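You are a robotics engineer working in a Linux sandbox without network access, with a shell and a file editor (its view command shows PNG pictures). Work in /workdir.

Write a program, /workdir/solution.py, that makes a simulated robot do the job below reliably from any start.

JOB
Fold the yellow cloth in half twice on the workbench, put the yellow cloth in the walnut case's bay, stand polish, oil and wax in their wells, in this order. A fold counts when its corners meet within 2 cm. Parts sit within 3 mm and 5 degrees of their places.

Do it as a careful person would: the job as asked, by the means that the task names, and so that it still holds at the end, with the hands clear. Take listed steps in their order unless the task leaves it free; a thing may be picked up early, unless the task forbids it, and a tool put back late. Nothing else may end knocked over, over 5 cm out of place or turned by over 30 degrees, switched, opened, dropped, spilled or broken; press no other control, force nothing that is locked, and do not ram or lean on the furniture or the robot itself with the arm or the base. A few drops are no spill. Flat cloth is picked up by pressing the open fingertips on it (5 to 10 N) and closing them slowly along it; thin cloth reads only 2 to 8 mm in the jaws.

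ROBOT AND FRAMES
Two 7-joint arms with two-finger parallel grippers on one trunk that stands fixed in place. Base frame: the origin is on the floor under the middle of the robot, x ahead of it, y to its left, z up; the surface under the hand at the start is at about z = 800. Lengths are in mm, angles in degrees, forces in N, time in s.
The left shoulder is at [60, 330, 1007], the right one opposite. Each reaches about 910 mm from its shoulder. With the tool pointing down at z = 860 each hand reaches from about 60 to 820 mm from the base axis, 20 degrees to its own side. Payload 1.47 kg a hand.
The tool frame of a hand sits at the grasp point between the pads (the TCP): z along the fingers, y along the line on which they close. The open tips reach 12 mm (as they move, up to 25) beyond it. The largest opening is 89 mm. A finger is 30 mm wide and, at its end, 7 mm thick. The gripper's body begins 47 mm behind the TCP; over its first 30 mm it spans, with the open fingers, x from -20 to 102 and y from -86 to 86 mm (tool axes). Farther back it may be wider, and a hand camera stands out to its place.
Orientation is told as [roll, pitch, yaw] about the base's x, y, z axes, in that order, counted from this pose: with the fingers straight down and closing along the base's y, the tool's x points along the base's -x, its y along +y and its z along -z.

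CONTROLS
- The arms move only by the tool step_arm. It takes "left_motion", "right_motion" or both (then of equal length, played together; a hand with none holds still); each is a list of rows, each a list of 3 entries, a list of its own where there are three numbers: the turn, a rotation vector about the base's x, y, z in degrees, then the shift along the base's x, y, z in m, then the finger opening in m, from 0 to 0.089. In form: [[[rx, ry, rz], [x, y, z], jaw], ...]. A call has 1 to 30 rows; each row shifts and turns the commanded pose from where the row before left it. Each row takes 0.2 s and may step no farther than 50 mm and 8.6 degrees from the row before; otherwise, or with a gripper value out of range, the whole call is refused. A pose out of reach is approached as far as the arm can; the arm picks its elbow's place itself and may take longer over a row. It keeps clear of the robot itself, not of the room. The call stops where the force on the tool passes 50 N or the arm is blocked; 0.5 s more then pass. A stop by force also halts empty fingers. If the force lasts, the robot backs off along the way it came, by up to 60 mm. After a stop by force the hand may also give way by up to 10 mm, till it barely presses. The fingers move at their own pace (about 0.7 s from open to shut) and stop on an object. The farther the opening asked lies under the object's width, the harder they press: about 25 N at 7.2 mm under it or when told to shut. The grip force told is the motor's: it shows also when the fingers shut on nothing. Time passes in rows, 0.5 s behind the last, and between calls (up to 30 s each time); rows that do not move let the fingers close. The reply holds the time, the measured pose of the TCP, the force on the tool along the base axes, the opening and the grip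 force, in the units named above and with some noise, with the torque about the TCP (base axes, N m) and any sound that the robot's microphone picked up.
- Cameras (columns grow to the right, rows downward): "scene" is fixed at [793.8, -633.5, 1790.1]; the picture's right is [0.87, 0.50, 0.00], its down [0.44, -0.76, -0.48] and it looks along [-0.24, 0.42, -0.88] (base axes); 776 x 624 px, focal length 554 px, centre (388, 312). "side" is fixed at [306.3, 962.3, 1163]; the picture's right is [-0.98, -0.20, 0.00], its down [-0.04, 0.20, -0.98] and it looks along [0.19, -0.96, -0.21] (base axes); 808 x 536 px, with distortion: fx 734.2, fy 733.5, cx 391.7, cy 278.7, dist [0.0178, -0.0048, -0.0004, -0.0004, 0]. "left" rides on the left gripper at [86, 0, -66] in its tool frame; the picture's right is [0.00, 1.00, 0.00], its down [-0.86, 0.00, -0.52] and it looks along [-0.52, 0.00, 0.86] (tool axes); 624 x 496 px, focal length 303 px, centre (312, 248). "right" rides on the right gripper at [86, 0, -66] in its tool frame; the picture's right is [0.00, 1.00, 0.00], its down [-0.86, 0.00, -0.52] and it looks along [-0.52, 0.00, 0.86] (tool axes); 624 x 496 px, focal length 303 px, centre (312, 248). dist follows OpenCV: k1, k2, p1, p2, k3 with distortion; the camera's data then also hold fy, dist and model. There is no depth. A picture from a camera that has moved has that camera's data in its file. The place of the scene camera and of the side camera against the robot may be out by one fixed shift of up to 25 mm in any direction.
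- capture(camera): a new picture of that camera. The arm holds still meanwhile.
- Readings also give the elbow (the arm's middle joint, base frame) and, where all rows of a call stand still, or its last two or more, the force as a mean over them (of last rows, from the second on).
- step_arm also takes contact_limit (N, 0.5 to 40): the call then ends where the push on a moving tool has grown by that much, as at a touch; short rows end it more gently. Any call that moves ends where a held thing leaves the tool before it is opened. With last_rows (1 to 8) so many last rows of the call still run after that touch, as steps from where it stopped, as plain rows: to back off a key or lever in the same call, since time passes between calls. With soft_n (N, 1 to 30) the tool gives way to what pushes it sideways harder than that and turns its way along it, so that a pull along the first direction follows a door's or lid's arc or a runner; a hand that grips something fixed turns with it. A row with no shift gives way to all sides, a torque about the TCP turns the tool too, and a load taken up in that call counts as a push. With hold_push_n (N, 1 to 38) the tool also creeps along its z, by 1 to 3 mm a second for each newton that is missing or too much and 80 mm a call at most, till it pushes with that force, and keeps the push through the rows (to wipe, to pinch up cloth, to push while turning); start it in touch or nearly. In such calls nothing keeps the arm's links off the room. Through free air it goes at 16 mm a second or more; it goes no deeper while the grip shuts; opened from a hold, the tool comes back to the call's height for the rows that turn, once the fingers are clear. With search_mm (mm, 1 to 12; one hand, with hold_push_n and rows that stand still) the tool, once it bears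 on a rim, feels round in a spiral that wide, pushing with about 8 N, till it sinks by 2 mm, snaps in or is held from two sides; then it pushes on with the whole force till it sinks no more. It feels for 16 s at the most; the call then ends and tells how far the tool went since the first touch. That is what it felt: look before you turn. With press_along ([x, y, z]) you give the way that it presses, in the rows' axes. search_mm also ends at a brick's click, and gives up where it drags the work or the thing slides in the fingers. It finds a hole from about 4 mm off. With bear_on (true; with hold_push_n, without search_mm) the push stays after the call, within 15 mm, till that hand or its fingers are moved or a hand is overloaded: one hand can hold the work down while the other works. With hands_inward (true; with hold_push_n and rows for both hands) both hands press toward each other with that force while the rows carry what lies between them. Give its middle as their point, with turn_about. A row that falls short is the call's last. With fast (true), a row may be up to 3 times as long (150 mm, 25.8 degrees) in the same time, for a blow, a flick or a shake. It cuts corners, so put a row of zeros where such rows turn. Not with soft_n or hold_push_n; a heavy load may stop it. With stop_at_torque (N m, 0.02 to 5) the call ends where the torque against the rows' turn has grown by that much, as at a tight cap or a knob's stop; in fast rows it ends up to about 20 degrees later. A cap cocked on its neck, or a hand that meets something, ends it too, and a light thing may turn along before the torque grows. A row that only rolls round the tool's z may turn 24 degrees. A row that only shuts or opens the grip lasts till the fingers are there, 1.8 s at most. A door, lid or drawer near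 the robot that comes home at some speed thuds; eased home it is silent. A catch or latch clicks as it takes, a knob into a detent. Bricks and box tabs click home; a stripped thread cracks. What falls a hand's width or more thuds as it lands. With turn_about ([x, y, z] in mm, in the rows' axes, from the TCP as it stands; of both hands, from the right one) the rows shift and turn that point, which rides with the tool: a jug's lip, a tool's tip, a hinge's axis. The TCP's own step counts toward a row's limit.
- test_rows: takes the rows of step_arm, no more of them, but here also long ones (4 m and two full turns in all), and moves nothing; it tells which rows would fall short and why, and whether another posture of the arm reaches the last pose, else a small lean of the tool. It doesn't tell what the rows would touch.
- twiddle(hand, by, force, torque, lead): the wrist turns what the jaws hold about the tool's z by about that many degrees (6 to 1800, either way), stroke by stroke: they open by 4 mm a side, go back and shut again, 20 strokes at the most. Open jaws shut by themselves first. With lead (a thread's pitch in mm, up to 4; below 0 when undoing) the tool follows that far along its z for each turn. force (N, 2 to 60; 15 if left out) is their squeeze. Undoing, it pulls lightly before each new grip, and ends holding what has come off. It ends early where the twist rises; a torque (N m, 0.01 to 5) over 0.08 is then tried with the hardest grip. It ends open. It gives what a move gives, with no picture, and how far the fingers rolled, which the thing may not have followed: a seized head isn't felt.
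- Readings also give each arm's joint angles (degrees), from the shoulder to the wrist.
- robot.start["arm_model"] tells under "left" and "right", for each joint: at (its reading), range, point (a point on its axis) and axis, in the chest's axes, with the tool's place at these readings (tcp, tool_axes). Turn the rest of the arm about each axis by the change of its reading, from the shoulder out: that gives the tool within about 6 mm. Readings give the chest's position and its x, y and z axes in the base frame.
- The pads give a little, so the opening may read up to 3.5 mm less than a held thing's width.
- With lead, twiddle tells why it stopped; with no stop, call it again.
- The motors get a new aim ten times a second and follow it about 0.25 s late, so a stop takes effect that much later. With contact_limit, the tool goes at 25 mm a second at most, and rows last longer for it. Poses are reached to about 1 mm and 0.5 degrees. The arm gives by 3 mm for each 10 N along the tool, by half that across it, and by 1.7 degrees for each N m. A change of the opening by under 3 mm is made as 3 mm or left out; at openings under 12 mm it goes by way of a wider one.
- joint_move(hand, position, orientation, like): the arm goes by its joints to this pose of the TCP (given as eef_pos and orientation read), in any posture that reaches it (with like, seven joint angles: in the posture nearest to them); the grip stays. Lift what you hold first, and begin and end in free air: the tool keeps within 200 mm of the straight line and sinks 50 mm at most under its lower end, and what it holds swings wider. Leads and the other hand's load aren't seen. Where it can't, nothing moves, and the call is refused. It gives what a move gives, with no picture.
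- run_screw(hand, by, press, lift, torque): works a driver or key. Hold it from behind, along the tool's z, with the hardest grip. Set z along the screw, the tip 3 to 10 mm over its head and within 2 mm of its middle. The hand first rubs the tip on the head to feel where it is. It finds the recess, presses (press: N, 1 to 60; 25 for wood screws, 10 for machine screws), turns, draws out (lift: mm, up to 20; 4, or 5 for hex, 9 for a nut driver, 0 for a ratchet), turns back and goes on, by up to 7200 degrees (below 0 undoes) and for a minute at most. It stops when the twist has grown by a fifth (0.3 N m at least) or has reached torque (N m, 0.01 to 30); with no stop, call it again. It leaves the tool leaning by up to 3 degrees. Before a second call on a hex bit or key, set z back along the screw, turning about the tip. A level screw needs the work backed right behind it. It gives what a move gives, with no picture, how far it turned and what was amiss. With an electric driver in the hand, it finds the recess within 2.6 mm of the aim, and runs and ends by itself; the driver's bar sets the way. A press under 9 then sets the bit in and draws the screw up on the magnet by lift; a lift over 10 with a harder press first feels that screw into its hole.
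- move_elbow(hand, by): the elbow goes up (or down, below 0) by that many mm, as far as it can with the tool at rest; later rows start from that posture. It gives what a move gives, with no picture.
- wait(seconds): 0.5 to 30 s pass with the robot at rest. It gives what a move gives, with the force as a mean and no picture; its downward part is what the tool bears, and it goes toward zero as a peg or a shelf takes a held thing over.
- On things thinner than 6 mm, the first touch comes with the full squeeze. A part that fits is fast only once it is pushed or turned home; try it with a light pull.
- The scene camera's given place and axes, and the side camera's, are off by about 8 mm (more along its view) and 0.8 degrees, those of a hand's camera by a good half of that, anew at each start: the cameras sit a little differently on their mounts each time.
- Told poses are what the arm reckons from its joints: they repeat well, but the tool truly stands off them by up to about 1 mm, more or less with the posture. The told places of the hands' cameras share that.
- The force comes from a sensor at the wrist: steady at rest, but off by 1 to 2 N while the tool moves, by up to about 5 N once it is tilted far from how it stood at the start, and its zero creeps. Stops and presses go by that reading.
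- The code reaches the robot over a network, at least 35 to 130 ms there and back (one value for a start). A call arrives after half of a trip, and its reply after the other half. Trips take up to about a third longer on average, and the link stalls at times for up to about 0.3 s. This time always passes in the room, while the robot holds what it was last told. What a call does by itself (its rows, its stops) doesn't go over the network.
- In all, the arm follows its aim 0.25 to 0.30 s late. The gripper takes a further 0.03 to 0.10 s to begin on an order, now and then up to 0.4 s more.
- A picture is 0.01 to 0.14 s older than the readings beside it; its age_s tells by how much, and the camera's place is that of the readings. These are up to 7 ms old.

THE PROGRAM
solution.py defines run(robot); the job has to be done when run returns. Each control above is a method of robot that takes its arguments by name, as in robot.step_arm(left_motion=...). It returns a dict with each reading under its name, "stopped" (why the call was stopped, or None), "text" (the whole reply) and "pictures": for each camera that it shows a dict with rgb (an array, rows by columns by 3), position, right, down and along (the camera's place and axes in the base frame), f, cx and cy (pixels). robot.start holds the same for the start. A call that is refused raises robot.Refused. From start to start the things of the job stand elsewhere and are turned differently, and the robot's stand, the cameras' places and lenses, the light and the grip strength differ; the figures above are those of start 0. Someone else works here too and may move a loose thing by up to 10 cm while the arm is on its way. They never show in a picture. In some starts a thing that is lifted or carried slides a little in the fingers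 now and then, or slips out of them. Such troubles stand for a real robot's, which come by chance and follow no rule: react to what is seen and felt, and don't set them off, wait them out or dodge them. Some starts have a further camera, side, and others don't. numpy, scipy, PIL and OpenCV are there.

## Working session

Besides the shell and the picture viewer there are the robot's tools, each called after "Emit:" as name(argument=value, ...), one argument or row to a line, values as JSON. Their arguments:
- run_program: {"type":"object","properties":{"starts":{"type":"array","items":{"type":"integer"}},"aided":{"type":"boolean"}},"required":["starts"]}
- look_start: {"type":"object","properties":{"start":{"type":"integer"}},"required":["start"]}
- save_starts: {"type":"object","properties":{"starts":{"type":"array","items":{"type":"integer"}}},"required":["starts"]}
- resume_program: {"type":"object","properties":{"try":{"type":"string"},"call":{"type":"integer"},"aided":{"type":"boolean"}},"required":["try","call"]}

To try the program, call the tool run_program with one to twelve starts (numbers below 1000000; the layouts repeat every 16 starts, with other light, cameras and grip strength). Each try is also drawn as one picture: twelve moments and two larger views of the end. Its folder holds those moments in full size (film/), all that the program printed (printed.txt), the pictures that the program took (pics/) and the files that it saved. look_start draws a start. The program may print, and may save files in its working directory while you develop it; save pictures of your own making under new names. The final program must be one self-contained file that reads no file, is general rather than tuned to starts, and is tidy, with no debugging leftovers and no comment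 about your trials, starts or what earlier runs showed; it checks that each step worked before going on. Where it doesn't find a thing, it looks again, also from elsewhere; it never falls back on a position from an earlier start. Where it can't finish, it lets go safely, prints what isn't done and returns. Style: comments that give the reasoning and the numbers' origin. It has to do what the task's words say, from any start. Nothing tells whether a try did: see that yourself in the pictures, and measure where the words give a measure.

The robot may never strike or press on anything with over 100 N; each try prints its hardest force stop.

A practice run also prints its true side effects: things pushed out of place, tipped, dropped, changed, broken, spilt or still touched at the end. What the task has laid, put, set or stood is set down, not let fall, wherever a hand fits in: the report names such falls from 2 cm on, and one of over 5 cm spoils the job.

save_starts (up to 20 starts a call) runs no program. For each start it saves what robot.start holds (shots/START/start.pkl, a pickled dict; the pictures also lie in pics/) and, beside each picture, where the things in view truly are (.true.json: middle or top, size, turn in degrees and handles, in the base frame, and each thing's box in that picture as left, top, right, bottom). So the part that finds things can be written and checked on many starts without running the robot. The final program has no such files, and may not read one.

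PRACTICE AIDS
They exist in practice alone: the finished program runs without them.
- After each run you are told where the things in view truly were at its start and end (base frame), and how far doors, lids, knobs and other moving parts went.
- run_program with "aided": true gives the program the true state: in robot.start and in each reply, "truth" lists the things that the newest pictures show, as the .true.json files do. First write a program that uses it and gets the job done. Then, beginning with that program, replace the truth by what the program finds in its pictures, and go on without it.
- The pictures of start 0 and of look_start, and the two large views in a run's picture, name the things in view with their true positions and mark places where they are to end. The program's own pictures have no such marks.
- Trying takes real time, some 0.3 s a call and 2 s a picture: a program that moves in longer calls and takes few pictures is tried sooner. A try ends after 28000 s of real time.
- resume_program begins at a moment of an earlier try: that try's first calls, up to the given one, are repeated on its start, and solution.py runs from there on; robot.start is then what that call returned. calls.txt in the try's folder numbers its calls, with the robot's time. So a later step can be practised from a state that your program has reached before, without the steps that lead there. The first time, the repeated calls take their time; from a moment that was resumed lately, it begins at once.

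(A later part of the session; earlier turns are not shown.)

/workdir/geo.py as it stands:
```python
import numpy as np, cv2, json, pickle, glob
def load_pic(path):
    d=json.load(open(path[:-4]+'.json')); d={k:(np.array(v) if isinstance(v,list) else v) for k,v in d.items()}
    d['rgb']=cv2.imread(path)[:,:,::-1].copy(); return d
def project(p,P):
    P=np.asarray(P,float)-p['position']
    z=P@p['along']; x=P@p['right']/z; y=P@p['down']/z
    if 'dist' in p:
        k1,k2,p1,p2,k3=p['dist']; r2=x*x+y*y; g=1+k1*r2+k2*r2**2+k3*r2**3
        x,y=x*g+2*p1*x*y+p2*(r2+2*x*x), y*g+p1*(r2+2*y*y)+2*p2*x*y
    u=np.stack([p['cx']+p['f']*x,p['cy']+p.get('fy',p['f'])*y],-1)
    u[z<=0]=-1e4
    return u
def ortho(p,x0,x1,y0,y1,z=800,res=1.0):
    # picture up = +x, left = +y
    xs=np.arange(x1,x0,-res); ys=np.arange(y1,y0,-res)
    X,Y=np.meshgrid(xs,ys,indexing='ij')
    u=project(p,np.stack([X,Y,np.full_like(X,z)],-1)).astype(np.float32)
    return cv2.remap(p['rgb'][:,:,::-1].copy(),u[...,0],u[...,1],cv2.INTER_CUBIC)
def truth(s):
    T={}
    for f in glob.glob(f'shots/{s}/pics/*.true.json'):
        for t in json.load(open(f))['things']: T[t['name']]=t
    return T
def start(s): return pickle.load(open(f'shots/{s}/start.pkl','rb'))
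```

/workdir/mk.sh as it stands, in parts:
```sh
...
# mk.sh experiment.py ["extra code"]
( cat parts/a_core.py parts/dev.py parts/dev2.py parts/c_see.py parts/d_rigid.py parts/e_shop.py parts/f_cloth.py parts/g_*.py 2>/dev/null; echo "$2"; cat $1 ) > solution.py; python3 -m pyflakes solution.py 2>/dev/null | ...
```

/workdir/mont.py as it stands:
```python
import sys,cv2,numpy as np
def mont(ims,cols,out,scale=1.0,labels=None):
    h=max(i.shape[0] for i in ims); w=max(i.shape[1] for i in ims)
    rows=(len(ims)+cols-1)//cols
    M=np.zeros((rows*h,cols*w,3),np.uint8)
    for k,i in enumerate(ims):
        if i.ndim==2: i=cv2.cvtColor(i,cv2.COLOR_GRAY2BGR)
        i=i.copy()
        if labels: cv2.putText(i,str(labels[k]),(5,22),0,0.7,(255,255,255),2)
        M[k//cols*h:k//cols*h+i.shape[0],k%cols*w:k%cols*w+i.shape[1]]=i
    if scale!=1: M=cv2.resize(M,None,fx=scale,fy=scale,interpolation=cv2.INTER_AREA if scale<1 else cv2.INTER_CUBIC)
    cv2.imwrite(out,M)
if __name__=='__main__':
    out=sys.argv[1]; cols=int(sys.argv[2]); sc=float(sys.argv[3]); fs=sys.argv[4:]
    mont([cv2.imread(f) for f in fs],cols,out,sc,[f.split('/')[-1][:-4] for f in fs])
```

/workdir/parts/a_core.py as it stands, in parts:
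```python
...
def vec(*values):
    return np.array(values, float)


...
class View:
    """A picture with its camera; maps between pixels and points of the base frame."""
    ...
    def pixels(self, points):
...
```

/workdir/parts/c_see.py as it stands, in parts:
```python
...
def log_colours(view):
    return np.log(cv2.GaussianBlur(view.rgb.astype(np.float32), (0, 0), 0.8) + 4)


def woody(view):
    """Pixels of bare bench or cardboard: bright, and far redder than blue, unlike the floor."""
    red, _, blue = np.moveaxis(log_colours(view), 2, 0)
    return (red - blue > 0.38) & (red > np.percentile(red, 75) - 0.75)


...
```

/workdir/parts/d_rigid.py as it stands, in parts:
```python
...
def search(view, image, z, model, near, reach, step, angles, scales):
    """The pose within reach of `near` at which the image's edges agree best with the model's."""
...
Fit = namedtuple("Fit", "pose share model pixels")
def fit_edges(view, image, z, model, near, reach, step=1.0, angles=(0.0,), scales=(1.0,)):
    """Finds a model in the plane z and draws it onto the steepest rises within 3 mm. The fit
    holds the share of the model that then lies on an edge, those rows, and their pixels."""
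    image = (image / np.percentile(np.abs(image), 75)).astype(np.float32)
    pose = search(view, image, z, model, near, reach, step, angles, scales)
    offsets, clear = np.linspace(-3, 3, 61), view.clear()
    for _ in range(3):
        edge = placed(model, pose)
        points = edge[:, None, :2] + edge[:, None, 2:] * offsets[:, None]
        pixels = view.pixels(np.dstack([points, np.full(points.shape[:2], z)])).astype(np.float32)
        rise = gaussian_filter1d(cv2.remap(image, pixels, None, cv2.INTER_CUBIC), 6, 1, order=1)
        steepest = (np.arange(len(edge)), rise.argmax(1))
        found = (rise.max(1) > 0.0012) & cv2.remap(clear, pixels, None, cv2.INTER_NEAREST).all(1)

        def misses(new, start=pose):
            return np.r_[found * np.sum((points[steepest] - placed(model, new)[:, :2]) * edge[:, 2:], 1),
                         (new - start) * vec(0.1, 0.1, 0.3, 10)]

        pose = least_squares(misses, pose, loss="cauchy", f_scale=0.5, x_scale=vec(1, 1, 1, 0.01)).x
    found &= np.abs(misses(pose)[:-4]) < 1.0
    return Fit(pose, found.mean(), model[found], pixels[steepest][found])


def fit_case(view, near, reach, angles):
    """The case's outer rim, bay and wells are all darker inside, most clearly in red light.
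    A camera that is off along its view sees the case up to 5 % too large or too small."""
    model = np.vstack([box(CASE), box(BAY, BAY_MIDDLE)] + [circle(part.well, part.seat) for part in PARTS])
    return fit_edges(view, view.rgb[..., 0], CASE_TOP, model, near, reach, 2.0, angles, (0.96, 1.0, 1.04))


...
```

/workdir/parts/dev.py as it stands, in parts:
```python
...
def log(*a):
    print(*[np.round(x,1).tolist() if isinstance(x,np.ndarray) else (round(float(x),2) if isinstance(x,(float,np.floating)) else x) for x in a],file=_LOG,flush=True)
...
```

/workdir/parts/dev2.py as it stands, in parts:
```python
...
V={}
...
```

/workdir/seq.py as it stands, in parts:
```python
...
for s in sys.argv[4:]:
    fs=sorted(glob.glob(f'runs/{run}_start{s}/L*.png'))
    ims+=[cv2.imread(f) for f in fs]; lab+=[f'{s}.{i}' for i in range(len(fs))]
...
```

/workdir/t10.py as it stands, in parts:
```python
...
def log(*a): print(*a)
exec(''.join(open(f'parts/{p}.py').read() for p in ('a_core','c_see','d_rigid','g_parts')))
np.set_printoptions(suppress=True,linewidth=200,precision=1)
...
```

View /workdir/v/b.png

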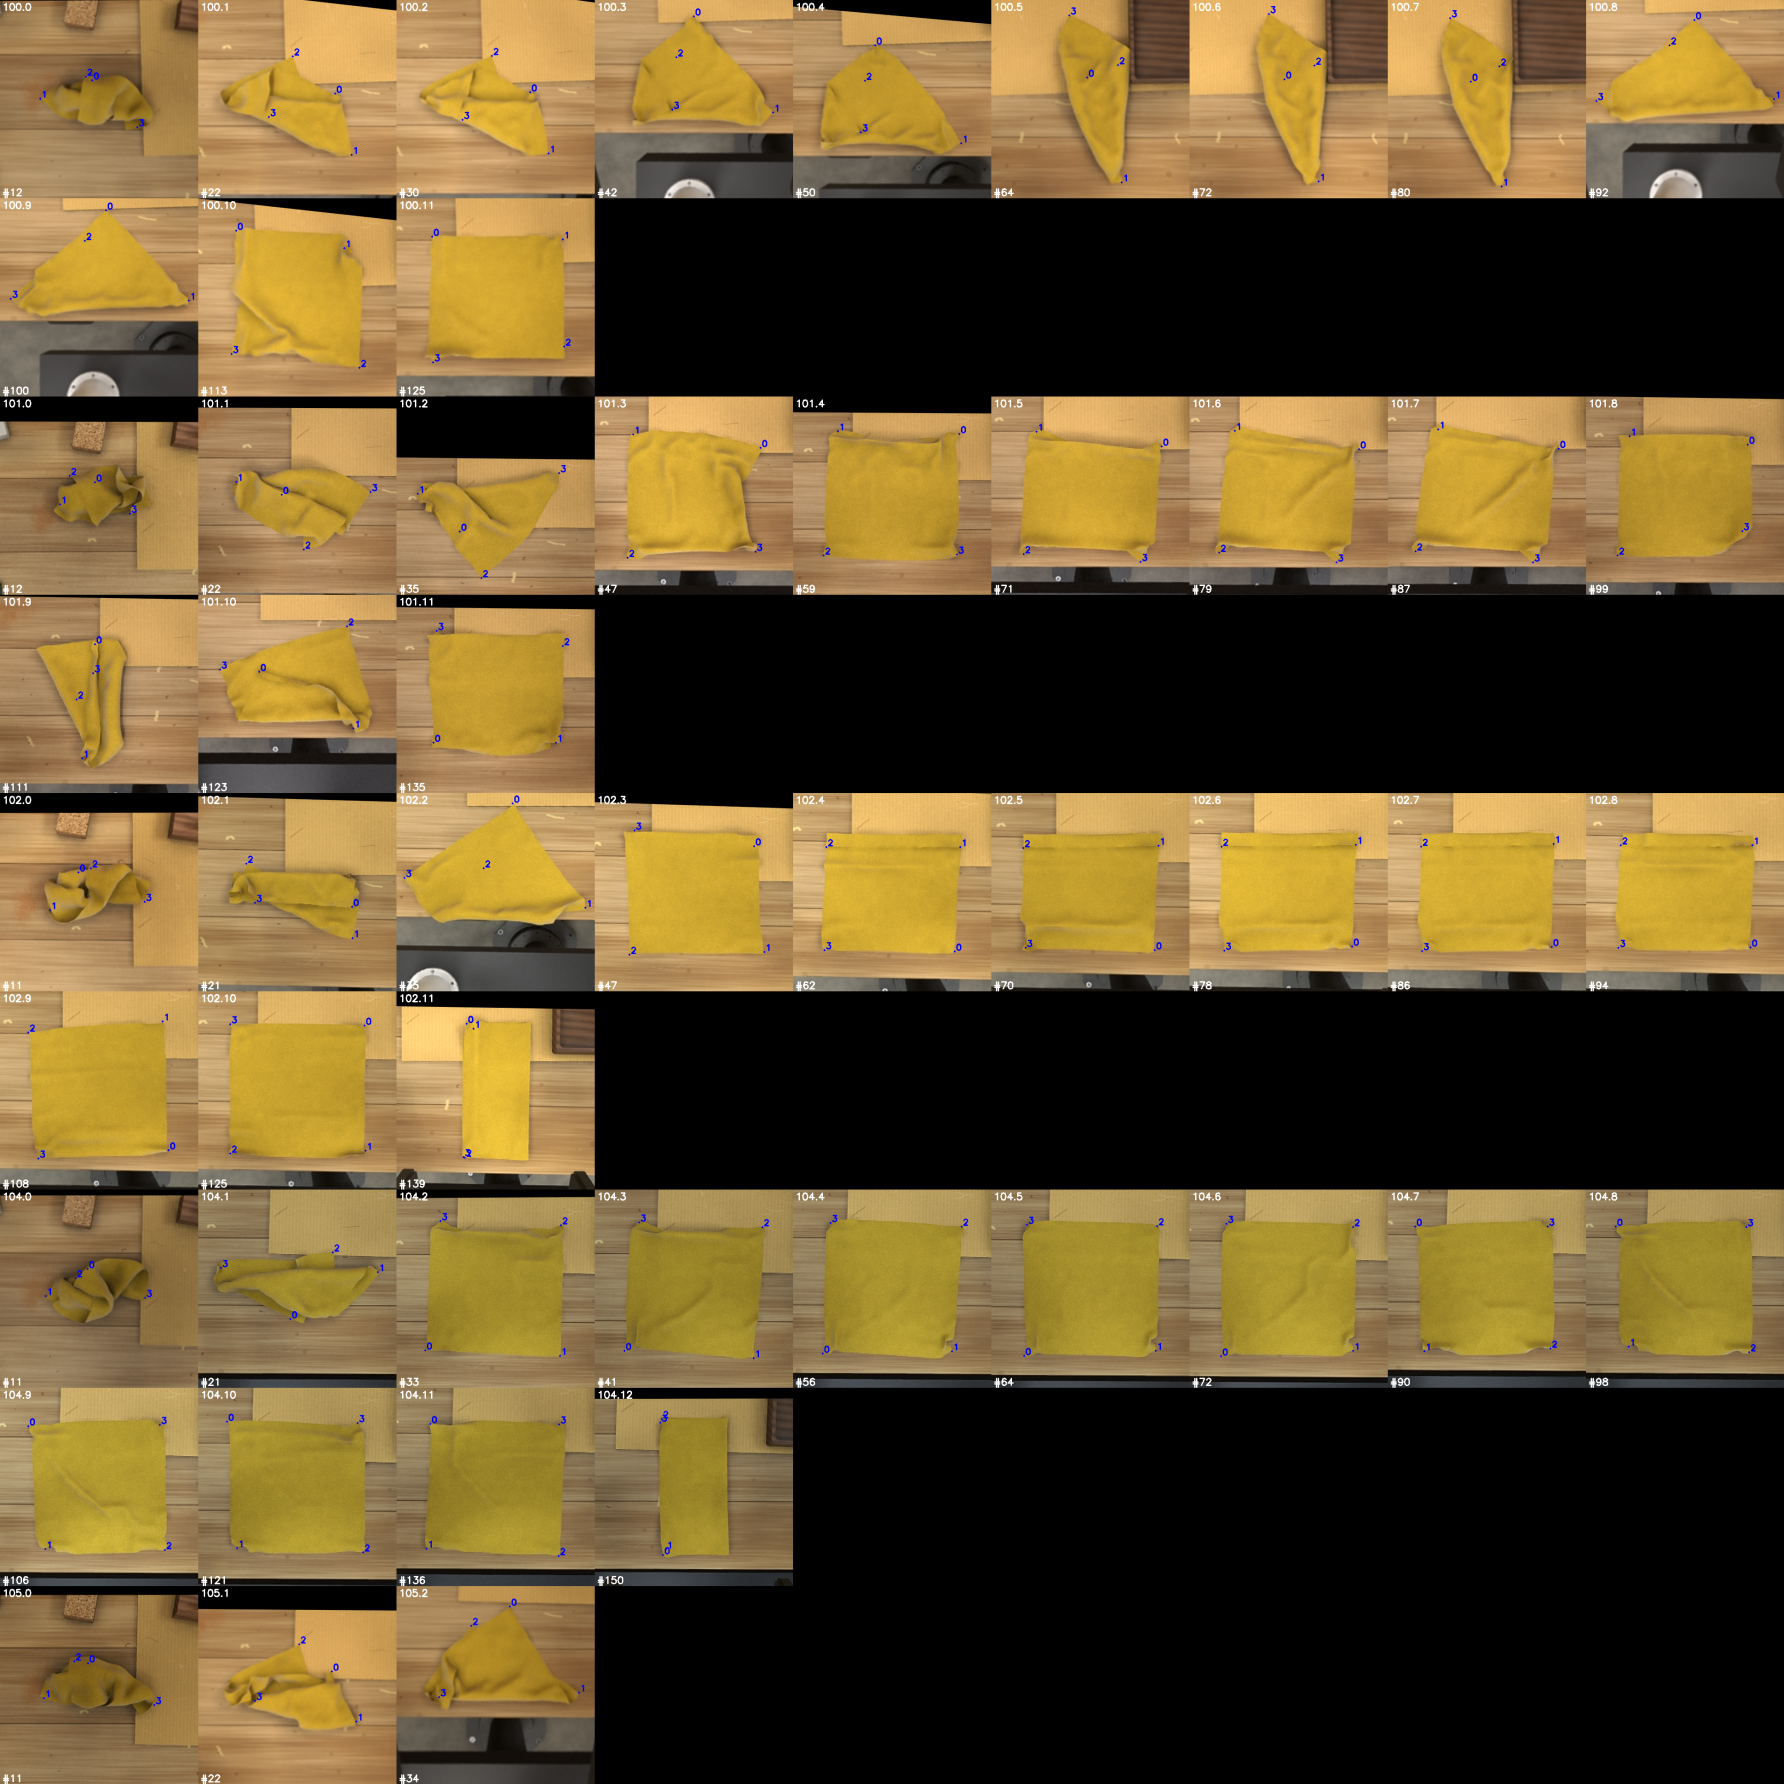

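```bash
cd /workdir && cat > an2.py <<'E'
import sys,glob,re,ast,numpy as np,collections
pat=re.compile(r'([lr])(\[.*?\]) (\[.*?\]) F(\[.*?\]) w([\d.]+) g(\d+)')
st=collections.defaultdict(list)
for d in sorted(glob.glob(f'runs/{sys.argv[1]}_start*')):
    L=open(d+'/log.txt').read().split('\n'); tag='hang'; P=[]
    for l in L:
        if l.startswith('survey'): x0=float(l.split()[-5] if 0 else re.search(r'\] ([\d.]+) \[',l).group(1)); cy=ast.literal_eval(re.findall(r'\[.*?\]',l)[1])[1]+142
        m=re.match(r'ROUND (\w+) (\{.*\}) (\d+)',l)
        if m: V=ast.literal_eval(m.group(2)); tag=(V['hem'] if m.group(1)=='True' else 'D')+m.group(3)
        if l.startswith('pair'): tag='hang'
        if l.startswith(('M1','M2','CARRY')): V=ast.literal_eval(re.search(r'\{.*\}',l).group(0)); tag=l.split()[0]+str(V[{'M1':'m1','M2':'m2','CA':'carry'}[l[:2]]]).replace(' ','')
        if l.startswith('PART'): break
        H={h:(ast.literal_eval(p),ast.literal_eval(o),ast.literal_eval(f),float(w),int(g)) for h,p,o,f,w,g in pat.findall(l)}
        if not H: continue
        P.append((H,l))
        if len(P)>3 and all(838<v[0][2]<848 and v[3]<12 for v in H.values()) and all(v[3]>20 and v[0][2]<838 for v in P[-3][0].values()):
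            for h,v in H.items():
                a,b=P[-3][0][h],P[-2][0][h]; st[tag].append(v[3]>0.9)
                if v[3]<0.9 or tag[:2] in('M2','CA') and h=='l': print(d[-3:],l.split()[0],tag,h,'dx%d dy%d'%(v[0][0]-x0,v[0][1]-cy),v[1],'z%.0f F%.0f'%(a[0][2],a[2][2]),'> z%.0f F%.0f w%.1f g%d'%(b[0][2],b[2][2],b[3],b[4]),'w%.1f'%v[3],*(['r w%.1f'%H['r'][3]] if tag[:2]=='M2' else []))
print({k:'%d/%d'%(sum(v),len(v)) for k,v in st.items()})
E
python3 an2.py 017; grep -h -A12 unfinished runs/017_start*/log.txt | grep -E "Error|Unfinished:|^unfinished t" | sort | uniq -c
```

```text
100 #27 D0 r dx112 dy205 [0, 0, -114] z836 F5 > z825 F6 w0.0 g20 w0.0
100 #47 D0 l dx220 dy247 [0, 0, -140] z829 F6 > z826 F5 w0.0 g7 w0.0
100 #69 D0 l dx385 dy113 [0, 0, -163] z830 F6 > z829 F6 w0.0 g17 w0.0
100 #97 D0 r dx191 dy214 [-4, -1, 129] z827 F7 > z825 F4 w0.0 g20 w0.0
101 #76 PE90 l dx274 dy340 [0, 0, 175] z830 F6 > z826 F6 w0.0 g23 w0.0
101 #84 T90 l dx268 dy329 [0, 0, 174] z829 F7 > z830 F6 w0.0 g10 w0.0
102 #67 PE90 r dx72 dy118 [0, 0, 177] z827 F9 > z826 F4 w0.0 g23 w0.0
102 #75 PE0 l dx67 dy381 [0, 0, -91] z826 F8 > z826 F6 w6.0 g3 w0.0
102 #83 P90 l dx280 dy369 [0, 0, 180] z827 F7 > z826 F6 w0.0 g24 w0.0
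102 #83 P90 r dx278 dy122 [0, 0, 180] z831 F6 > z830 F5 w0.0 g22 w0.0
102 #91 PE0 l dx279 dy377 [0, 0, -90] z827 F7 > z827 F7 w0.0 g23 w0.0
102 #144 M2(36,13,9) l dx182 dy178 [0, 0, -93] z827 F11 > z827 F8 w2.0 g20 w2.0 r w2.4
102 #155 M2(36,13,9) l dx182 dy178 [0, 0, -93] z827 F10 > z827 F10 w2.0 g11 w2.0 r w2.4
102 #166 M2(36,13,9) l dx181 dy178 [0, 0, -92] z827 F12 > z827 F13 w2.4 g8 w2.4 r w2.4
103 #16 D0 r dx353 dy280 [0, -1, 102] z829 F7 > z830 F5 w5.3 g2 w0.0
103 #132 M2(44,9,9) l dx179 dy249 [0, 0, -90] z826 F9 > z826 F10 w2.0 g24 w2.0 r w1.5
103 #143 M2(44,9,9) l dx178 dy249 [0, 0, -89] z826 F10 > z826 F13 w3.5 g4 w2.0 r w2.0
103 #154 M2(44,9,9) l dx178 dy248 [0, 0, -89] z825 F12 > z826 F12 w4.4 g4 w2.0 r w3.3
104 #38 P90 r dx89 dy129 [0, 0, 177] z826 F9 > z825 F5 w0.0 g23 w0.0
104 #61 P90 l dx313 dy337 [0, 0, 177] z830 F6 > z829 F5 w0.0 g23 w0.0
104 #61 P90 r dx300 dy102 [0, 0, 177] z830 F6 > z829 F5 w0.0 g22 w0.0
104 #69 T90 l dx304 dy353 [0, 0, 179] z829 F7 > z826 F6 w0.0 g10 w0.0
104 #95 P90 r dx69 dy363 [0, 0, 93] z829 F0 > z826 F6 w0.0 g22 w0.0
104 #103 P90 l dx71 dy120 [0, 0, -90] z826 F9 > z826 F4 w0.0 g23 w0.0
104 #103 P90 r dx289 dy120 [0, 0, -90] z830 F6 > z829 F5 w0.0 g19 w0.0
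104 #155 M2(44,13,6) l dx179 dy223 [0, 0, -90] z826 F8 > z827 F6 w2.0 g28 w2.0 r w1.5
104 #166 M2(44,13,6) l dx179 dy222 [0, 0, -90] z826 F9 > z827 F8 w2.8 g5 w2.5 r w3.2
104 #177 M2(44,13,6) l dx179 dy222 [0, 0, -90] z825 F12 > z827 F10 w3.5 g3 w2.0 r w4.0
106 #26 D0 l dx216 dy429 [0, 0, -98] z826 F8 > z826 F5 w0.0 g0 w0.0
106 #112 PE90 l dx282 dy350 [0, 0, 179] z829 F5 > z826 F5 w0.0 g22 w0.0
106 #137 P90 l dx301 dy350 [0, 0, 178] z828 F5 > z826 F6 w0.0 g23 w0.0
106 #145 E90 l dx306 dy361 [0, 0, 179] z826 F7 > z826 F7 w0.0 g22 w0.0
106 #153 T0 l dx97 dy348 [0, 0, -92] z826 F6 > z826 F6 w0.0 g9 w0.0
107 #66 E0 l dx75 dy360 [0, 0, -90] z826 F7 > z826 F6 w0.8 g25 w0.8
107 #74 PE90 l dx290 dy373 [0, 0, -180] z826 F6 > z826 F5 w0.0 g0 w0.0
107 #82 T90 r dx91 dy115 [0, 0, 180] z826 F6 > z826 F5 w8.1 g3 w0.8
107 #102 P90 l dx304 dy343 [0, 0, 176] z830 F6 > z826 F7 w0.0 g20 w0.0
107 #102 P90 r dx289 dy97 [0, 0, 176] z830 F6 > z830 F6 w0.0 g20 w0.0
107 #134 M2(36,13,9) l dx180 dy180 [0, 0, -91] z826 F10 > z826 F10 w2.5 g6 w2.5 r w2.0
107 #145 M2(36,13,9) l dx180 dy179 [0, 0, -91] z826 F11 > z826 F11 w2.0 g18 w2.0 r w2.0
107 #156 M2(36,13,9) l dx180 dy179 [0, 0, -90] z826 F11 > z826 F13 w2.5 g8 w2.5 r w2.0
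108 #53 P90 l dx295 dy336 [0, 0, -179] z830 F6 > z827 F6 w0.0 g20 w0.0
108 #53 P90 r dx301 dy105 [0, 0, -179] z831 F6 > z830 F6 w0.0 g13 w0.0
108 #61 P90 l dx62 dy348 [0, 0, 179] z826 F9 > z826 F6 w6.5 g3 w0.0
108 #69 E90 l dx287 dy353 [0, 0, -175] z827 F7 > z826 F5 w0.0 g17 w0.0
108 #92 P90 l dx223 dy361 [0, 0, -178] z826 F6 > z826 F5 w6.5 g3 w0.0
108 #100 P0 r dx242 dy117 [0, 0, 90] z830 F6 > z826 F7 w1.1 g0 w0.0
108 #108 P0 l dx238 dy341 [0, 0, -91] z829 F6 > z826 F6 w0.8 g0 w0.8
108 #108 P0 r dx234 dy109 [0, 0, 89] z829 F5 > z826 F6 w0.8 g25 w0.8
108 #146 E0 l dx109 dy359 [0, 0, -91] z831 F0 > z826 F8 w0.0 g20 w0.0
109 #26 D0 r dx188 dy224 [0, 0, 73] z826 F5 > z826 F6 w0.0 g1 w0.0
109 #137 P90 r dx57 dy130 [0, 0, 178] z827 F5 > z826 F5 w0.0 g23 w0.0
109 #178 M2(44,9,9) l dx79 dy281 [0, 0, -64] z824 F7 > z824 F10 w0.0 g23 w0.0 r w2.9
109 #184 M2(44,9,9) l dx78 dy280 [0, 0, -64] z823 F9 > z824 F9 w0.0 g22 w0.0 r w2.9
110 #26 D0 r dx103 dy215 [0, 0, -115] z826 F7 > z826 F7 w0.0 g9 w0.0
110 #79 E0 r dx294 dy101 [0, 0, 88] z830 F5 > z829 F6 w0.0 g22 w0.0
110 #128 M2(36,13,9) l dx183 dy185 [0, 0, -91] z826 F7 > z826 F9 w2.7 g11 w2.7 r w2.4
110 #139 M2(36,13,9) l dx183 dy183 [0, 0, -91] z826 F10 > z827 F11 w2.7 g8 w2.7 r w2.4
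110 #150 M2(36,13,9) l dx183 dy183 [0, 0, -91] z826 F12 > z826 F14 w3.6 g26 w3.6 r w2.7
111 #52 P90 r dx296 dy120 [0, 0, -178] z830 F5 > z830 F5 w0.0 g22 w0.0
111 #75 P90 l dx60 dy367 [0, 0, 180] z826 F11 > z826 F6 w8.4 g12 w0.0
111 #83 P90 r dx311 dy120 [0, 0, -178] z830 F7 > z830 F6 w0.0 g23 w0.0
111 #132 M2(36,13,9) l dx179 dy188 [0, 0, -89] z826 F11 > z826 F10 w2.4 g10 w2.1 r w2.1
111 #143 M2(36,13,9) l dx178 dy188 [0, 0, -90] z826 F10 > z826 F12 w2.4 g4 w2.4 r w2.1
111 #154 M2(36,13,9) l dx177 dy188 [0, 0, -89] z826 F13 > z826 F12 w2.1 g15 w2.1 r w2.1
{'hang': '14/14', 'D0': '56/64', 'D90': '8/8', 'M1(36,16)': '12/12', 'T0': '19/20', 'PE90': '16/20', 'T90': '5/8', 'PE0': '10/12', 'P90': '13/32', 'E0': '17/20', 'M1(44,20)': '4/4', 'M2(36,13,9)': '24/24', 'M2(44,9,9)': '8/10', 'E90': '6/8', 'P0': '9/12', 'M2(44,13,6)': '6/6', 'CARRYG2': '1/1'}
      3 <run_path>.Unfinished: the cloth could not be spread
      3 <run_path>.Unfinished: the cloth was not found
      6 unfinished the wax does not stand in its well
```

```bash
cd /workdir && for s in 102 103 104 107 110 111; do echo -n "$s: "; sed -n '/^M1/,/^PART/p' runs/017_start$s/log.txt | python3 -c "
import sys,re,ast,numpy as np
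out=[];ref=None;L=sys.stdin.read().split('\n');f=0
for l in L:
    if l.startswith('FOLD1'): f=1
    m=re.match(r'#(\d+) cap (\w+) (\[\[.*\]\])',l)
    if m and f:
        C=np.array(ast.literal_eval(m.group(3)))
        if ref is None: ref=C; o=np.lexsort((C[:,2],C[:,0]>C[:,0].mean())); out.append('z%s'%C[o,2].tolist())
        else: out.append('%s%s'%(m.group(2)[0],(C-ref)[o,0].tolist()))
    if l.startswith('  dist') and f: out.append(l.strip())
print(' '.join(out).replace(', ',','))"; done; python3 - <<'E'
import cv2,glob,mont
ims=[];lab=[]
for s in (102,103,104,107,110,111):
    fs=sorted(glob.glob(f'runs/017_start{s}/pics/*left.png'))
    f=fs[-6] if s!=110 else fs[-4]
    ims.append(cv2.imread(f)[120:420,130:500]); lab.append(str(s))
mont.mont(ims,6,'v/a.png',0.75,lab)
E
```

```text
102: z[807,807,804,828] dist 10:30 32:3 l[13,19,8,-12] l[2,6,17,0] l[13,19,10,-13] l[5,6,20,-1] l[19,21,10,-13] l[4,3,17,-2]
103: z[807,824,805,818] dist 21:16 30:20 l[14,19,-9,-15] l[2,8,3,0] l[14,19,-11,-16] l[3,7,0,-3] l[17,20,-9,-18] l[3,5,4,-3]
104: z[812,814,809,817] dist 10:13 32:11 l[20,17,-5,-14] l[8,6,4,0] l[21,20,-8,-14] l[11,10,5,0] l[18,14,-7,-16] l[8,4,0,-2]
107: z[810,812,804,805] dist 10:8 32:13 l[7,18,-4,-15] l[-2,8,4,-5] l[9,21,-1,-17] l[1,15,6,-9] l[12,24,3,-16] l[2,16,8,-10]
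110: z[802,806,819,826] dist 10:8 32:20 l[18,19,-18,-16] l[3,3,-4,-1] l[19,20,-19,-16] l[4,4,-20,-14] r[38,33,-235,-221] dist 10:5 20:37 21:41 30:32 31:35 32:6 r[43,42,-229,-218] r[251,252,-42,-15] r[260,261,-33,-6] dist 10:1 20:32 21:31 30:10 31:11 32:25
111: z[802,820,805,806] dist 10:2 32:23 l[11,15,-4,-15] l[2,5,2,-1] l[10,16,-3,-14] l[2,6,3,-3] l[10,16,-2,-15] l[3,7,4,-4]
```

View /workdir/v/a.png

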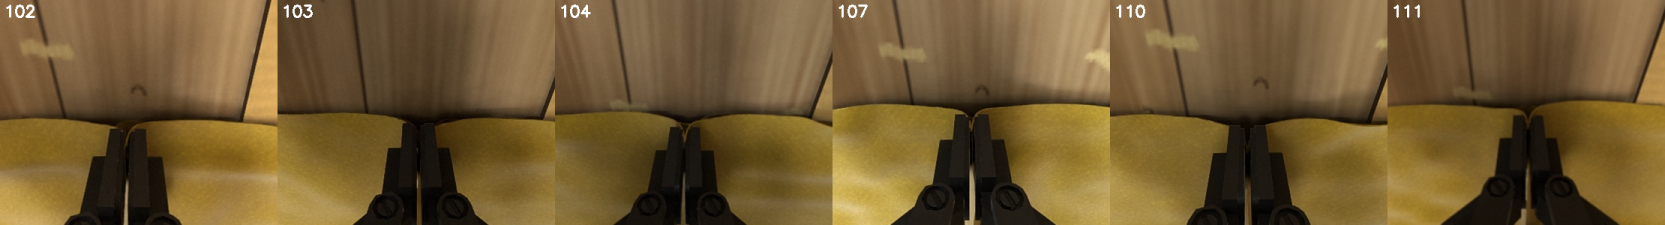

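```bash
cd /workdir && for s in 102 103 104 107 110 111; do python3 - $s <<'E'
import sys,re,ast,numpy as np
L=open(f'runs/017_start{sys.argv[1]}/log.txt').read().split('\n')
k=[i for i,l in enumerate(L) if l.startswith('M1')][-1]
caps=lambda ls:[np.array(ast.literal_eval(m.group(1))) for l in ls for m in [re.match(r'#\d+ cap \w+ (\[\[.*\]\])',l)] if m]
B=caps(L[:k])[-1]; e=[i for i,l in enumerate(L) if l.startswith('M2')][0]; H=caps(L[k:e])
hands=[l for l in L[k:e] if ' t=' in l and re.search(r', 98\d\.\d\]',l)][0]
P=[np.array(ast.literal_eval(x)) for x in re.findall(r'[lr](\[.*?\])',hands)]; mid=(P[0]+P[1])/2
out=ast.literal_eval(re.search(r'\} (\[.*\])',L[k]).group(1)); clean=np.argsort(-(B[:,:2]@out))[:2]
r=[l for l in L[:k] if l.startswith('ROUND')][-1]; V=ast.literal_eval(re.search(r'\{.*\}',r).group(0))
print(sys.argv[1],r[6:11],V['hem'],V['end'],V['face'],'clean',clean,'z before',B[:,2]-800)
print('   hang',(H[-2]-mid).astype(int).tolist()); print('   laid',(H[-1]-[mid[0],mid[1]-220,800]).astype(int).tolist())
E
done 2>&1 | sed 's/, /,/g'; for s in 101 110; do sed -n '/^PART wax/,$p' runs/017_start$s/log.txt | grep -vE "cap|  case" | head -14 | cut -c1-130 | sed 's/l\[330[^|]*|//; s/, /,/g'; done
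```

```text
102 True  E press -1 clean [3 0] z before [15 15  7  2]
   hang [[152,-5,-144],[153,-36,-139],[-142,-22,-154],[-140,-6,-154]]
   laid [[144,122,28],[133,107,4],[-147,126,7],[-146,129,7]]
103 True  PE fwd 1 clean [3 2] z before [14 15  8  5]
   hang [[-143,14,-157],[140,15,-153],[152,-13,-151],[-129,-7,-150]]
   laid [[-141,127,24],[140,130,18],[149,127,5],[-133,119,7]]
104 True  E press 1 clean [1 2] z before [ 1  9  1 17]
   hang [[-150,2,-154],[-138,2,-153],[148,7,-155],[139,18,-154]]
   laid [[-150,125,12],[-138,119,14],[145,128,9],[137,131,17]]
107 True  P fwd 1 clean [1 2] z before [5 1 1 3]
   hang [[152,5,-148],[146,4,-152],[-137,5,-150],[-137,19,-155]]
   laid [[147,127,5],[139,130,4],[-143,118,10],[-144,131,12]]
110 True  PE fwd 1 clean [3 0] z before [1 1 4 1]
   hang [[-139,-20,-153],[-137,-20,-156],[149,-4,-153],[154,-4,-149]]
   laid [[-142,126,2],[-142,133,6],[140,130,26],[148,113,19]]
111 True  T press 1 clean [3 0] z before [ 5  1  1 12]
   hang [[151,18,-150],[149,7,-155],[-146,-3,-157],[-131,24,-150]]
   laid [[142,128,6],[142,130,5],[-153,125,2],[-138,122,20]]
PART wax
#166 t=374.1(2s)  r[557.3,-500.1,1064.8] [0,17,180] F[-0.5,0.0
  find wax 0.63 0.93 [543.6,-543.5,-0.0,1.0]
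#168 t=376.0(2s)  r[479.6,-543.4,962.9] [0,17,180] F[-0.5,0.1,
  find wax 0.61 1.0 [543.2,-543.7,-0.0,1.0]
#170 t=379.1(3s) r[543.0,-542.5,873.8] [0,0,-120] F[-0.2,0.0,0.3] w69.5 g0| 
  close 0.96 [542.6,-544.6,-0.0,1.0] [543.2,-543.7]
#172 t=380.9(2s) r[542.9,-543.0,849.3] [0,0,-120] F[0.2,-0.3,0.1] w69.5 g0| 
#173 t=382.4(4s) r[542.8,-543.2,849.2] [0,0,-120] F[-0.2,-0.4,0.1] w46.7 g27| 
#174 t=385.2(5s) r[565.1,-446.4,885.3] [0,0,180] F[-0.2,-0.1,-0.6] w46.7 g27| 
#176 t=386.9(3s) r[565.3,-446.7,877.0] [0,0,180] F[0.1,-0.3,0.2] w46.7 g27| stopped in row 5 (right hand): the force on the 
#177 t=396.9(30s) r[569.7,-451.5,856.8] [0,-1,-180] F[-0.3,-0.6,0.7] w46.7 g28| stopped in row 4 (right hand): it sank and b
#178 t=397.8(2s) r[569.6,-451.4,856.6] [0,0,180] F[-0.3,0.2,0.2] w61.9 g0| 
#179 t=399.4(2s) r[569.6,-451.9,990.1] [0,0,180] F[0.2,-0.2,0.1] w61.6 g0| 
PART wax
#199 t=408.5(1s)  r[530.5,-381.5,1063.9] [0,17,-180] F[0.6,0.
  find wax 0.69 0.97 [515.8,-421.7,-0.0,1.0]
#201 t=410.1(3s)  r[453.6,-421.5,963.1] [0,17,-180] F[0.2,0.4,
  find wax 0.64 1.0 [515.6,-422.1,-0.0,1.0]
#203 t=413.4(4s) r[515.4,-421.9,873.8] [0,0,-120] F[0.0,0.0,0.0] w70.0 g0| 
  close 0.56 [516.2,-414.2,-0.0,0.9] [515.6,-422.1]
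#205 t=414.2(1s) r[516.1,-413.7,873.9] [0,0,-120] F[0.0,0.3,-0.1] w70.0 g0| 
#206 t=415.8(3s) r[515.7,-413.6,848.9] [0,0,-120] F[0.2,0.2,0.1] w70.0 g0| 
#207 t=417.4(2s) r[515.7,-413.7,848.9] [0,0,-120] F[0.3,0.1,-0.2] w39.3 g0| 
#208 t=418.7(2s) r[515.7,-413.7,848.9] [0,0,-120] F[0.1,0.4,0.0] w62.1 g0| 
#209 t=420.3(2s) r[515.8,-413.4,990.0] [0,0,-120] F[0.3,0.1,-0.3] w62.4 g0| 
#210 t=422.5(3s)  r[472.2,-327.9,1003.1] [0,17,180] F[0.4,0.3
  find wax 0.12 0.49 [499.1,-357.1,-0.0,1.0]
```

```bash
cd /workdir && for s in 101 108 110; do echo -n "$s "; sed -n '/^PART/,$p' runs/017_start$s/log.txt | python3 -c "
import sys,re
o=[]
for l in sys.stdin:
    l=l.strip().replace(', ',',')
    if l.startswith('PART'): o.append('\n '+l[5:])
    elif l.startswith('case'): o.append('c'+re.sub(r',1.0\]|\[','',l[4:]))
    elif l.startswith('seated'): o.append('S'+l[6:])
    elif 'sank' in l or 'felt' in l: o.append('SEARCH')
    elif l.startswith('find wax') and 'wax' in ''.join(x for x in o if x[0]=='\n'): o.append('f'+re.sub(r',-?0.0,.*|\[','',l[8:]))
print(' '.join(o)[:760])"; done; grep -c sank runs/017_start*/log.txt | sed 's/.*start//; s/.log.txt//' | tr '\n' ' '; python3 - <<'E'
import cv2,glob,mont
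ims=[];lab=[]
for s,k in ((101,-1),(108,-1),(110,-1),(110,-2)):
    fs=sorted(glob.glob(f'runs/017_start{s}/pics/*right.png')); ims.append(cv2.imread(fs[k])); lab.append(str(s))
mont.mont(ims,4,'v/a.png',0.62,lab)
E
```

```text
101 
 polish c 0.91 622.3,-350.1,-90.6 c 0.37 627.5,-350.5,-92.5 S [689.4,-449.9] [690.9,-452.7] 
 oil c 0.86 622.6,-350.2,-90.5 c 0.81 621.9,-350.0,-90.6 S [631.7,-449.7] [630.7,-449.4] 
 wax c 0.62 626.6,-348.0,-90.6 f 0.63 0.93 543.6,-543.5 f 0.61 1.0 543.2,-543.7 SEARCH c 0.39 631.0,-356.2,-89.6 f 0.67 1.0 568.6,-451.0 S [568.6,-451.0] [571.3,-455.9] c 0.57 631.7,-356.7,-89.6 f 0.75 1.0 567.3,-449.2 f 0.57 1.0 568.3,-451.4 c 0.35 631.4,-356.9,-89.5 f 0.72 1.0 568.7,-451.1 S [568.7,-451.1] [571.9,-456.7] c 0.57 631.9,-356.1,-89.7 f 0.75 1.0 567.5,-449.3 f 0.57 1.0 568.5,-451.5 c 0.37 631.0,-356.9,-89.7 f 0.71 1.0 568.3,-451.1 S [568.3,-451.1] [571.3,-456.5] c 0.59 631.9,-356.2,-89.7 f 0.75 1.0 567.6,-449.3 f 0.56 1.0 568.6,-451.1 c 0.37 630.9,-356.7,-
108 
 polish c 0.91 570.9,-358.8,-91.0 SEARCH c 0.37 563.3,-311.5,-84.8 S None [639.7,-404.3] c 0.91 561.3,-312.4,-84.1 c 0.39 566.9,-311.5,-86.5 S [638.8,-404.1] [640.6,-406.4] 
 oil c 0.87 561.3,-312.2,-84.1 c 0.81 560.9,-312.0,-84.1 S [581.4,-409.5] [580.7,-409.8] 
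 wax c 0.84 561.5,-312.3,-84.1 f 0.65 0.91 489.8,-551.4 f 0.62 1.0 489.6,-551.8 c 0.39 576.6,-316.9,-87.5 f 0.7 1.0 518.0,-415.1 S [518.0,-415.1] [520.6,-418.7]
110 
 polish c 0.91 602.5,-231.1,-92.8 c 0.37 599.6,-227.5,-91.4,1.1] S [665.6,-332.1] [665.0,-328.4] 
 oil c 0.84 602.2,-231.0,-92.7 SEARCH c 0.82 601.3,-231.5,-93.0 S [606.7,-331.5] [605.7,-331.2] 
 wax c 0.8 601.7,-231.9,-93.0 f 0.69 0.97 515.8,-421.7 f 0.64 1.0 515.6,-422.1 c 0.55 601.2,-231.8,-93.1 f 0.12 0.49 499.1,-357.1 S [499.1,-357.1] [535.7,-327.7] c 0.81 602.0,-231.9,-93.0 f 0.23 0.41 537.3,-263.0 f 0.23 0.46 538.9,-260.0 f 0.11 0.44 530.4,-298.6 f 0.11 0.47 530.3,-230.4 c 0.57 601.4,-232.3,-93.1 f 0.12 0.47 499.0,-357.1 S [499.0,-357.1] [535.8,-328.2] c 0.82 601.7,-231.7,-93.0 f 0.23 0.51 538.1,-261.4 f 0.11 0.41 531.1,-299.4 f 0.11 0.53 529.6,-221.7 c 0.58 600.9,-232.1,-93.1 f 0.12 0.4 498.8,-356.4 f 0.12 0.4 497.2,-301.7 f 0.11 0.46 521.3,
100:0 101:1 102:1 103:1 104:1 105:1 106:1 107:1 108:1 109:1 110:1 111:1 
```

View /workdir/v/a.png

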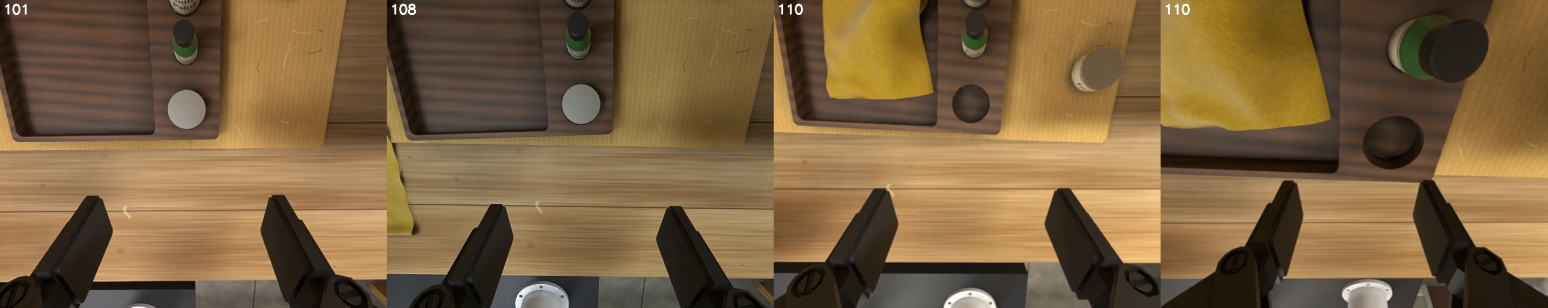

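```bash
cd /workdir && python3 - <<'E'
s=open('parts/d_rigid.py').read()
s=s.replace('''        found = (rise.max(1) > 0.0012) & cv2.remap(clear, pixels, None, cv2.INTER_NEAREST).all(1)
''','''        seen = cv2.remap(clear, pixels, None, cv2.INTER_NEAREST).all(1)
        found = seen & (rise.max(1) > 0.0012)
''').replace("(new - start) * vec(0.1, 0.1, 0.3, 10)]","(new - start) * vec(0.1, 0.1, 0.3, 10 if len(scales) > 1 else 1e4)]")
s=s.replace("Fit(pose, found.mean(), model[found]","Fit(pose, found.sum() / max(seen.sum(), len(model) / 4), model[found]")
s=s.replace("holds the share of the model that then lies on an edge","holds the share of the model in view that then lies on an edge")
s=s.replace('''def fit_case(view, near, reach, angles):
    """The case's outer rim, bay and wells are all darker inside, most clearly in red light.
    A camera that is off along its view sees the case up to 5 % too large or too small."""''','''def fit_case(view, near, reach, angles, scales=(0.96, 1.0, 1.04)):
    """The case's outer rim, bay and wells are all darker inside, most clearly in red light.
    Until it is calibrated, a camera may see the case up to 5 % too large or too small."""''').replace("2.0, angles, (0.96, 1.0, 1.04))","2.0, angles, scales)")
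open('parts/d_rigid.py','w').write(s)
E
cat > t11.py <<'E'
import geo,glob,re,ast,time,json,sys
def log(*a): pass
exec(''.join(open(f'parts/{p}.py').read() for p in ('a_core','c_see','d_rigid','g_parts')))
np.set_printoptions(suppress=True,linewidth=200,precision=1)
def views(s,run='017'):
    d=f'runs/{run}_start{s}'; L=open(d+'/log.txt').read()
    sv=[ast.literal_eval(x) for x in re.findall(r'\[.*?\]',re.search(r'survey.*',L).group(0))[:2]]
    n=len(re.findall(r'cap right',L[L.index('PART'):]))
    return [View(geo.load_pic(f),vec(*sv[0])) for f in sorted(glob.glob(d+'/pics/*right.png'))[-n:]],vec(*sv[1])
if __name__=='__main__':
  for s in (101,105,108,110):
    vs,c=views(s); out=[]
    for v in vs[:16]:
        f=fit_case(v,c,110,c[2]+np.arange(-20,21,2),(1,)); e=f.pose-c
        out.append('z%d:%.2f(%.0f,%.0f,%.0f)'%(v.origin[2]-800,f.share,*e[:3]))
    print(s,*out)
E
python3 t11.py; cat > t12.py <<'E'
from t11 import *
import mont
vs,c=views(110); ims=[]
for v in vs[12:19]:
    p=v.pixels(vec(578,-492,841)).astype(int)
    if 0<p[0]<624 and 0<p[1]<496:
        L=log_colours(v); b=np.median(L[woody(v)],0); l=L[p[1],p[0]]-b; print(v.origin,v.rgb[p[1],p[0]],np.exp(b),'%.2f %.2f %.2f'%(l[0],l[0]-l[1],l[0]-l[2]))
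E
python3 t12.py
```

```text
101 z348:0.91(0,-0,0) z310:0.84(1,-0,0) z198:0.35(16,-97,-2) z164:0.32(19,-95,2) z287:0.73(0,0,0) z347:0.88(0,-0,0) z294:0.79(0,-1,0) z185:0.38(3,-101,2) z166:0.54(5,-1,0) z288:0.83(-0,-0,0) z349:0.61(0,-6,-0) z247:0.36(-7,-111,-4) z136:0.46(-14,-96,3) z148:0.59(1,-0,-0) z288:0.52(5,-11,1) z348:0.62(5,-8,1)
105 z353:0.90(0,-1,0) z317:0.70(1,-1,0) z212:0.32(11,-101,1) z171:0.23(17,-95,2) z294:0.66(0,-1,0) z354:0.82(0,-1,0) z300:0.51(-0,-9,-0) z189:0.29(2,-103,3) z172:0.55(5,-2,0) z294:0.79(0,-1,0) z354:0.58(1,-7,-0) z253:0.32(-9,-110,-3) z143:0.37(-11,-96,1) z154:0.56(0,-2,0) z293:0.55(-2,-13,0)
108 z349:0.91(2,-1,0) z312:0.82(2,-1,-0) z199:0.35(16,-100,0) z168:0.31(18,-83,1) z287:0.76(-8,46,7) z347:0.91(-8,45,7) z311:0.47(-1,-6,7) z197:0.80(-6,45,6) z163:0.32(14,23,3) z288:0.58(-6,46,6) z349:0.87(-8,45,7) z296:0.43(-3,0,6) z183:0.73(-7,44,7) z165:0.48(-4,45,7) z288:0.82(-8,46,7) z350:0.83(-8,45,7)
110 z350:0.91(1,-0,0) z312:0.74(2,-0,-0) z203:0.34(14,-100,1) z167:0.36(14,-94,0) z290:0.71(1,0,0) z350:0.84(1,-0,0) z297:0.79(1,-1,0) z187:0.32(0,-107,3) z169:0.57(-7,1,-1) z290:0.83(-0,-1,-0) z350:0.80(0,-1,-0) z249:0.36(-13,-109,-4) z139:0.41(-13,-93,2) z290:0.89(-1,-1,-0) z349:0.81(0,-1,-0) z277:0.94(-1,-1,-0)
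[ 553.1 -348.9  939.9] [91 67 37] [164.9 127.4  77.7] -0.53 0.02 0.07
[ 530.4 -323.5 1090.2] [97 80 59] [164.2 128.   76.3] -0.49 -0.06 -0.29
[ 588.1 -377.1 1149.8] [94 78 57] [161.1 124.7  72.6] -0.50 -0.08 -0.33
[ 530.1 -322.9 1091.2] [102  84  63] [172.5 134.6  80.6] -0.49 -0.06 -0.29
[ 587.9 -376.9 1150.7] [100  82  60] [169.3 131.2  76.7] -0.49 -0.08 -0.32
```

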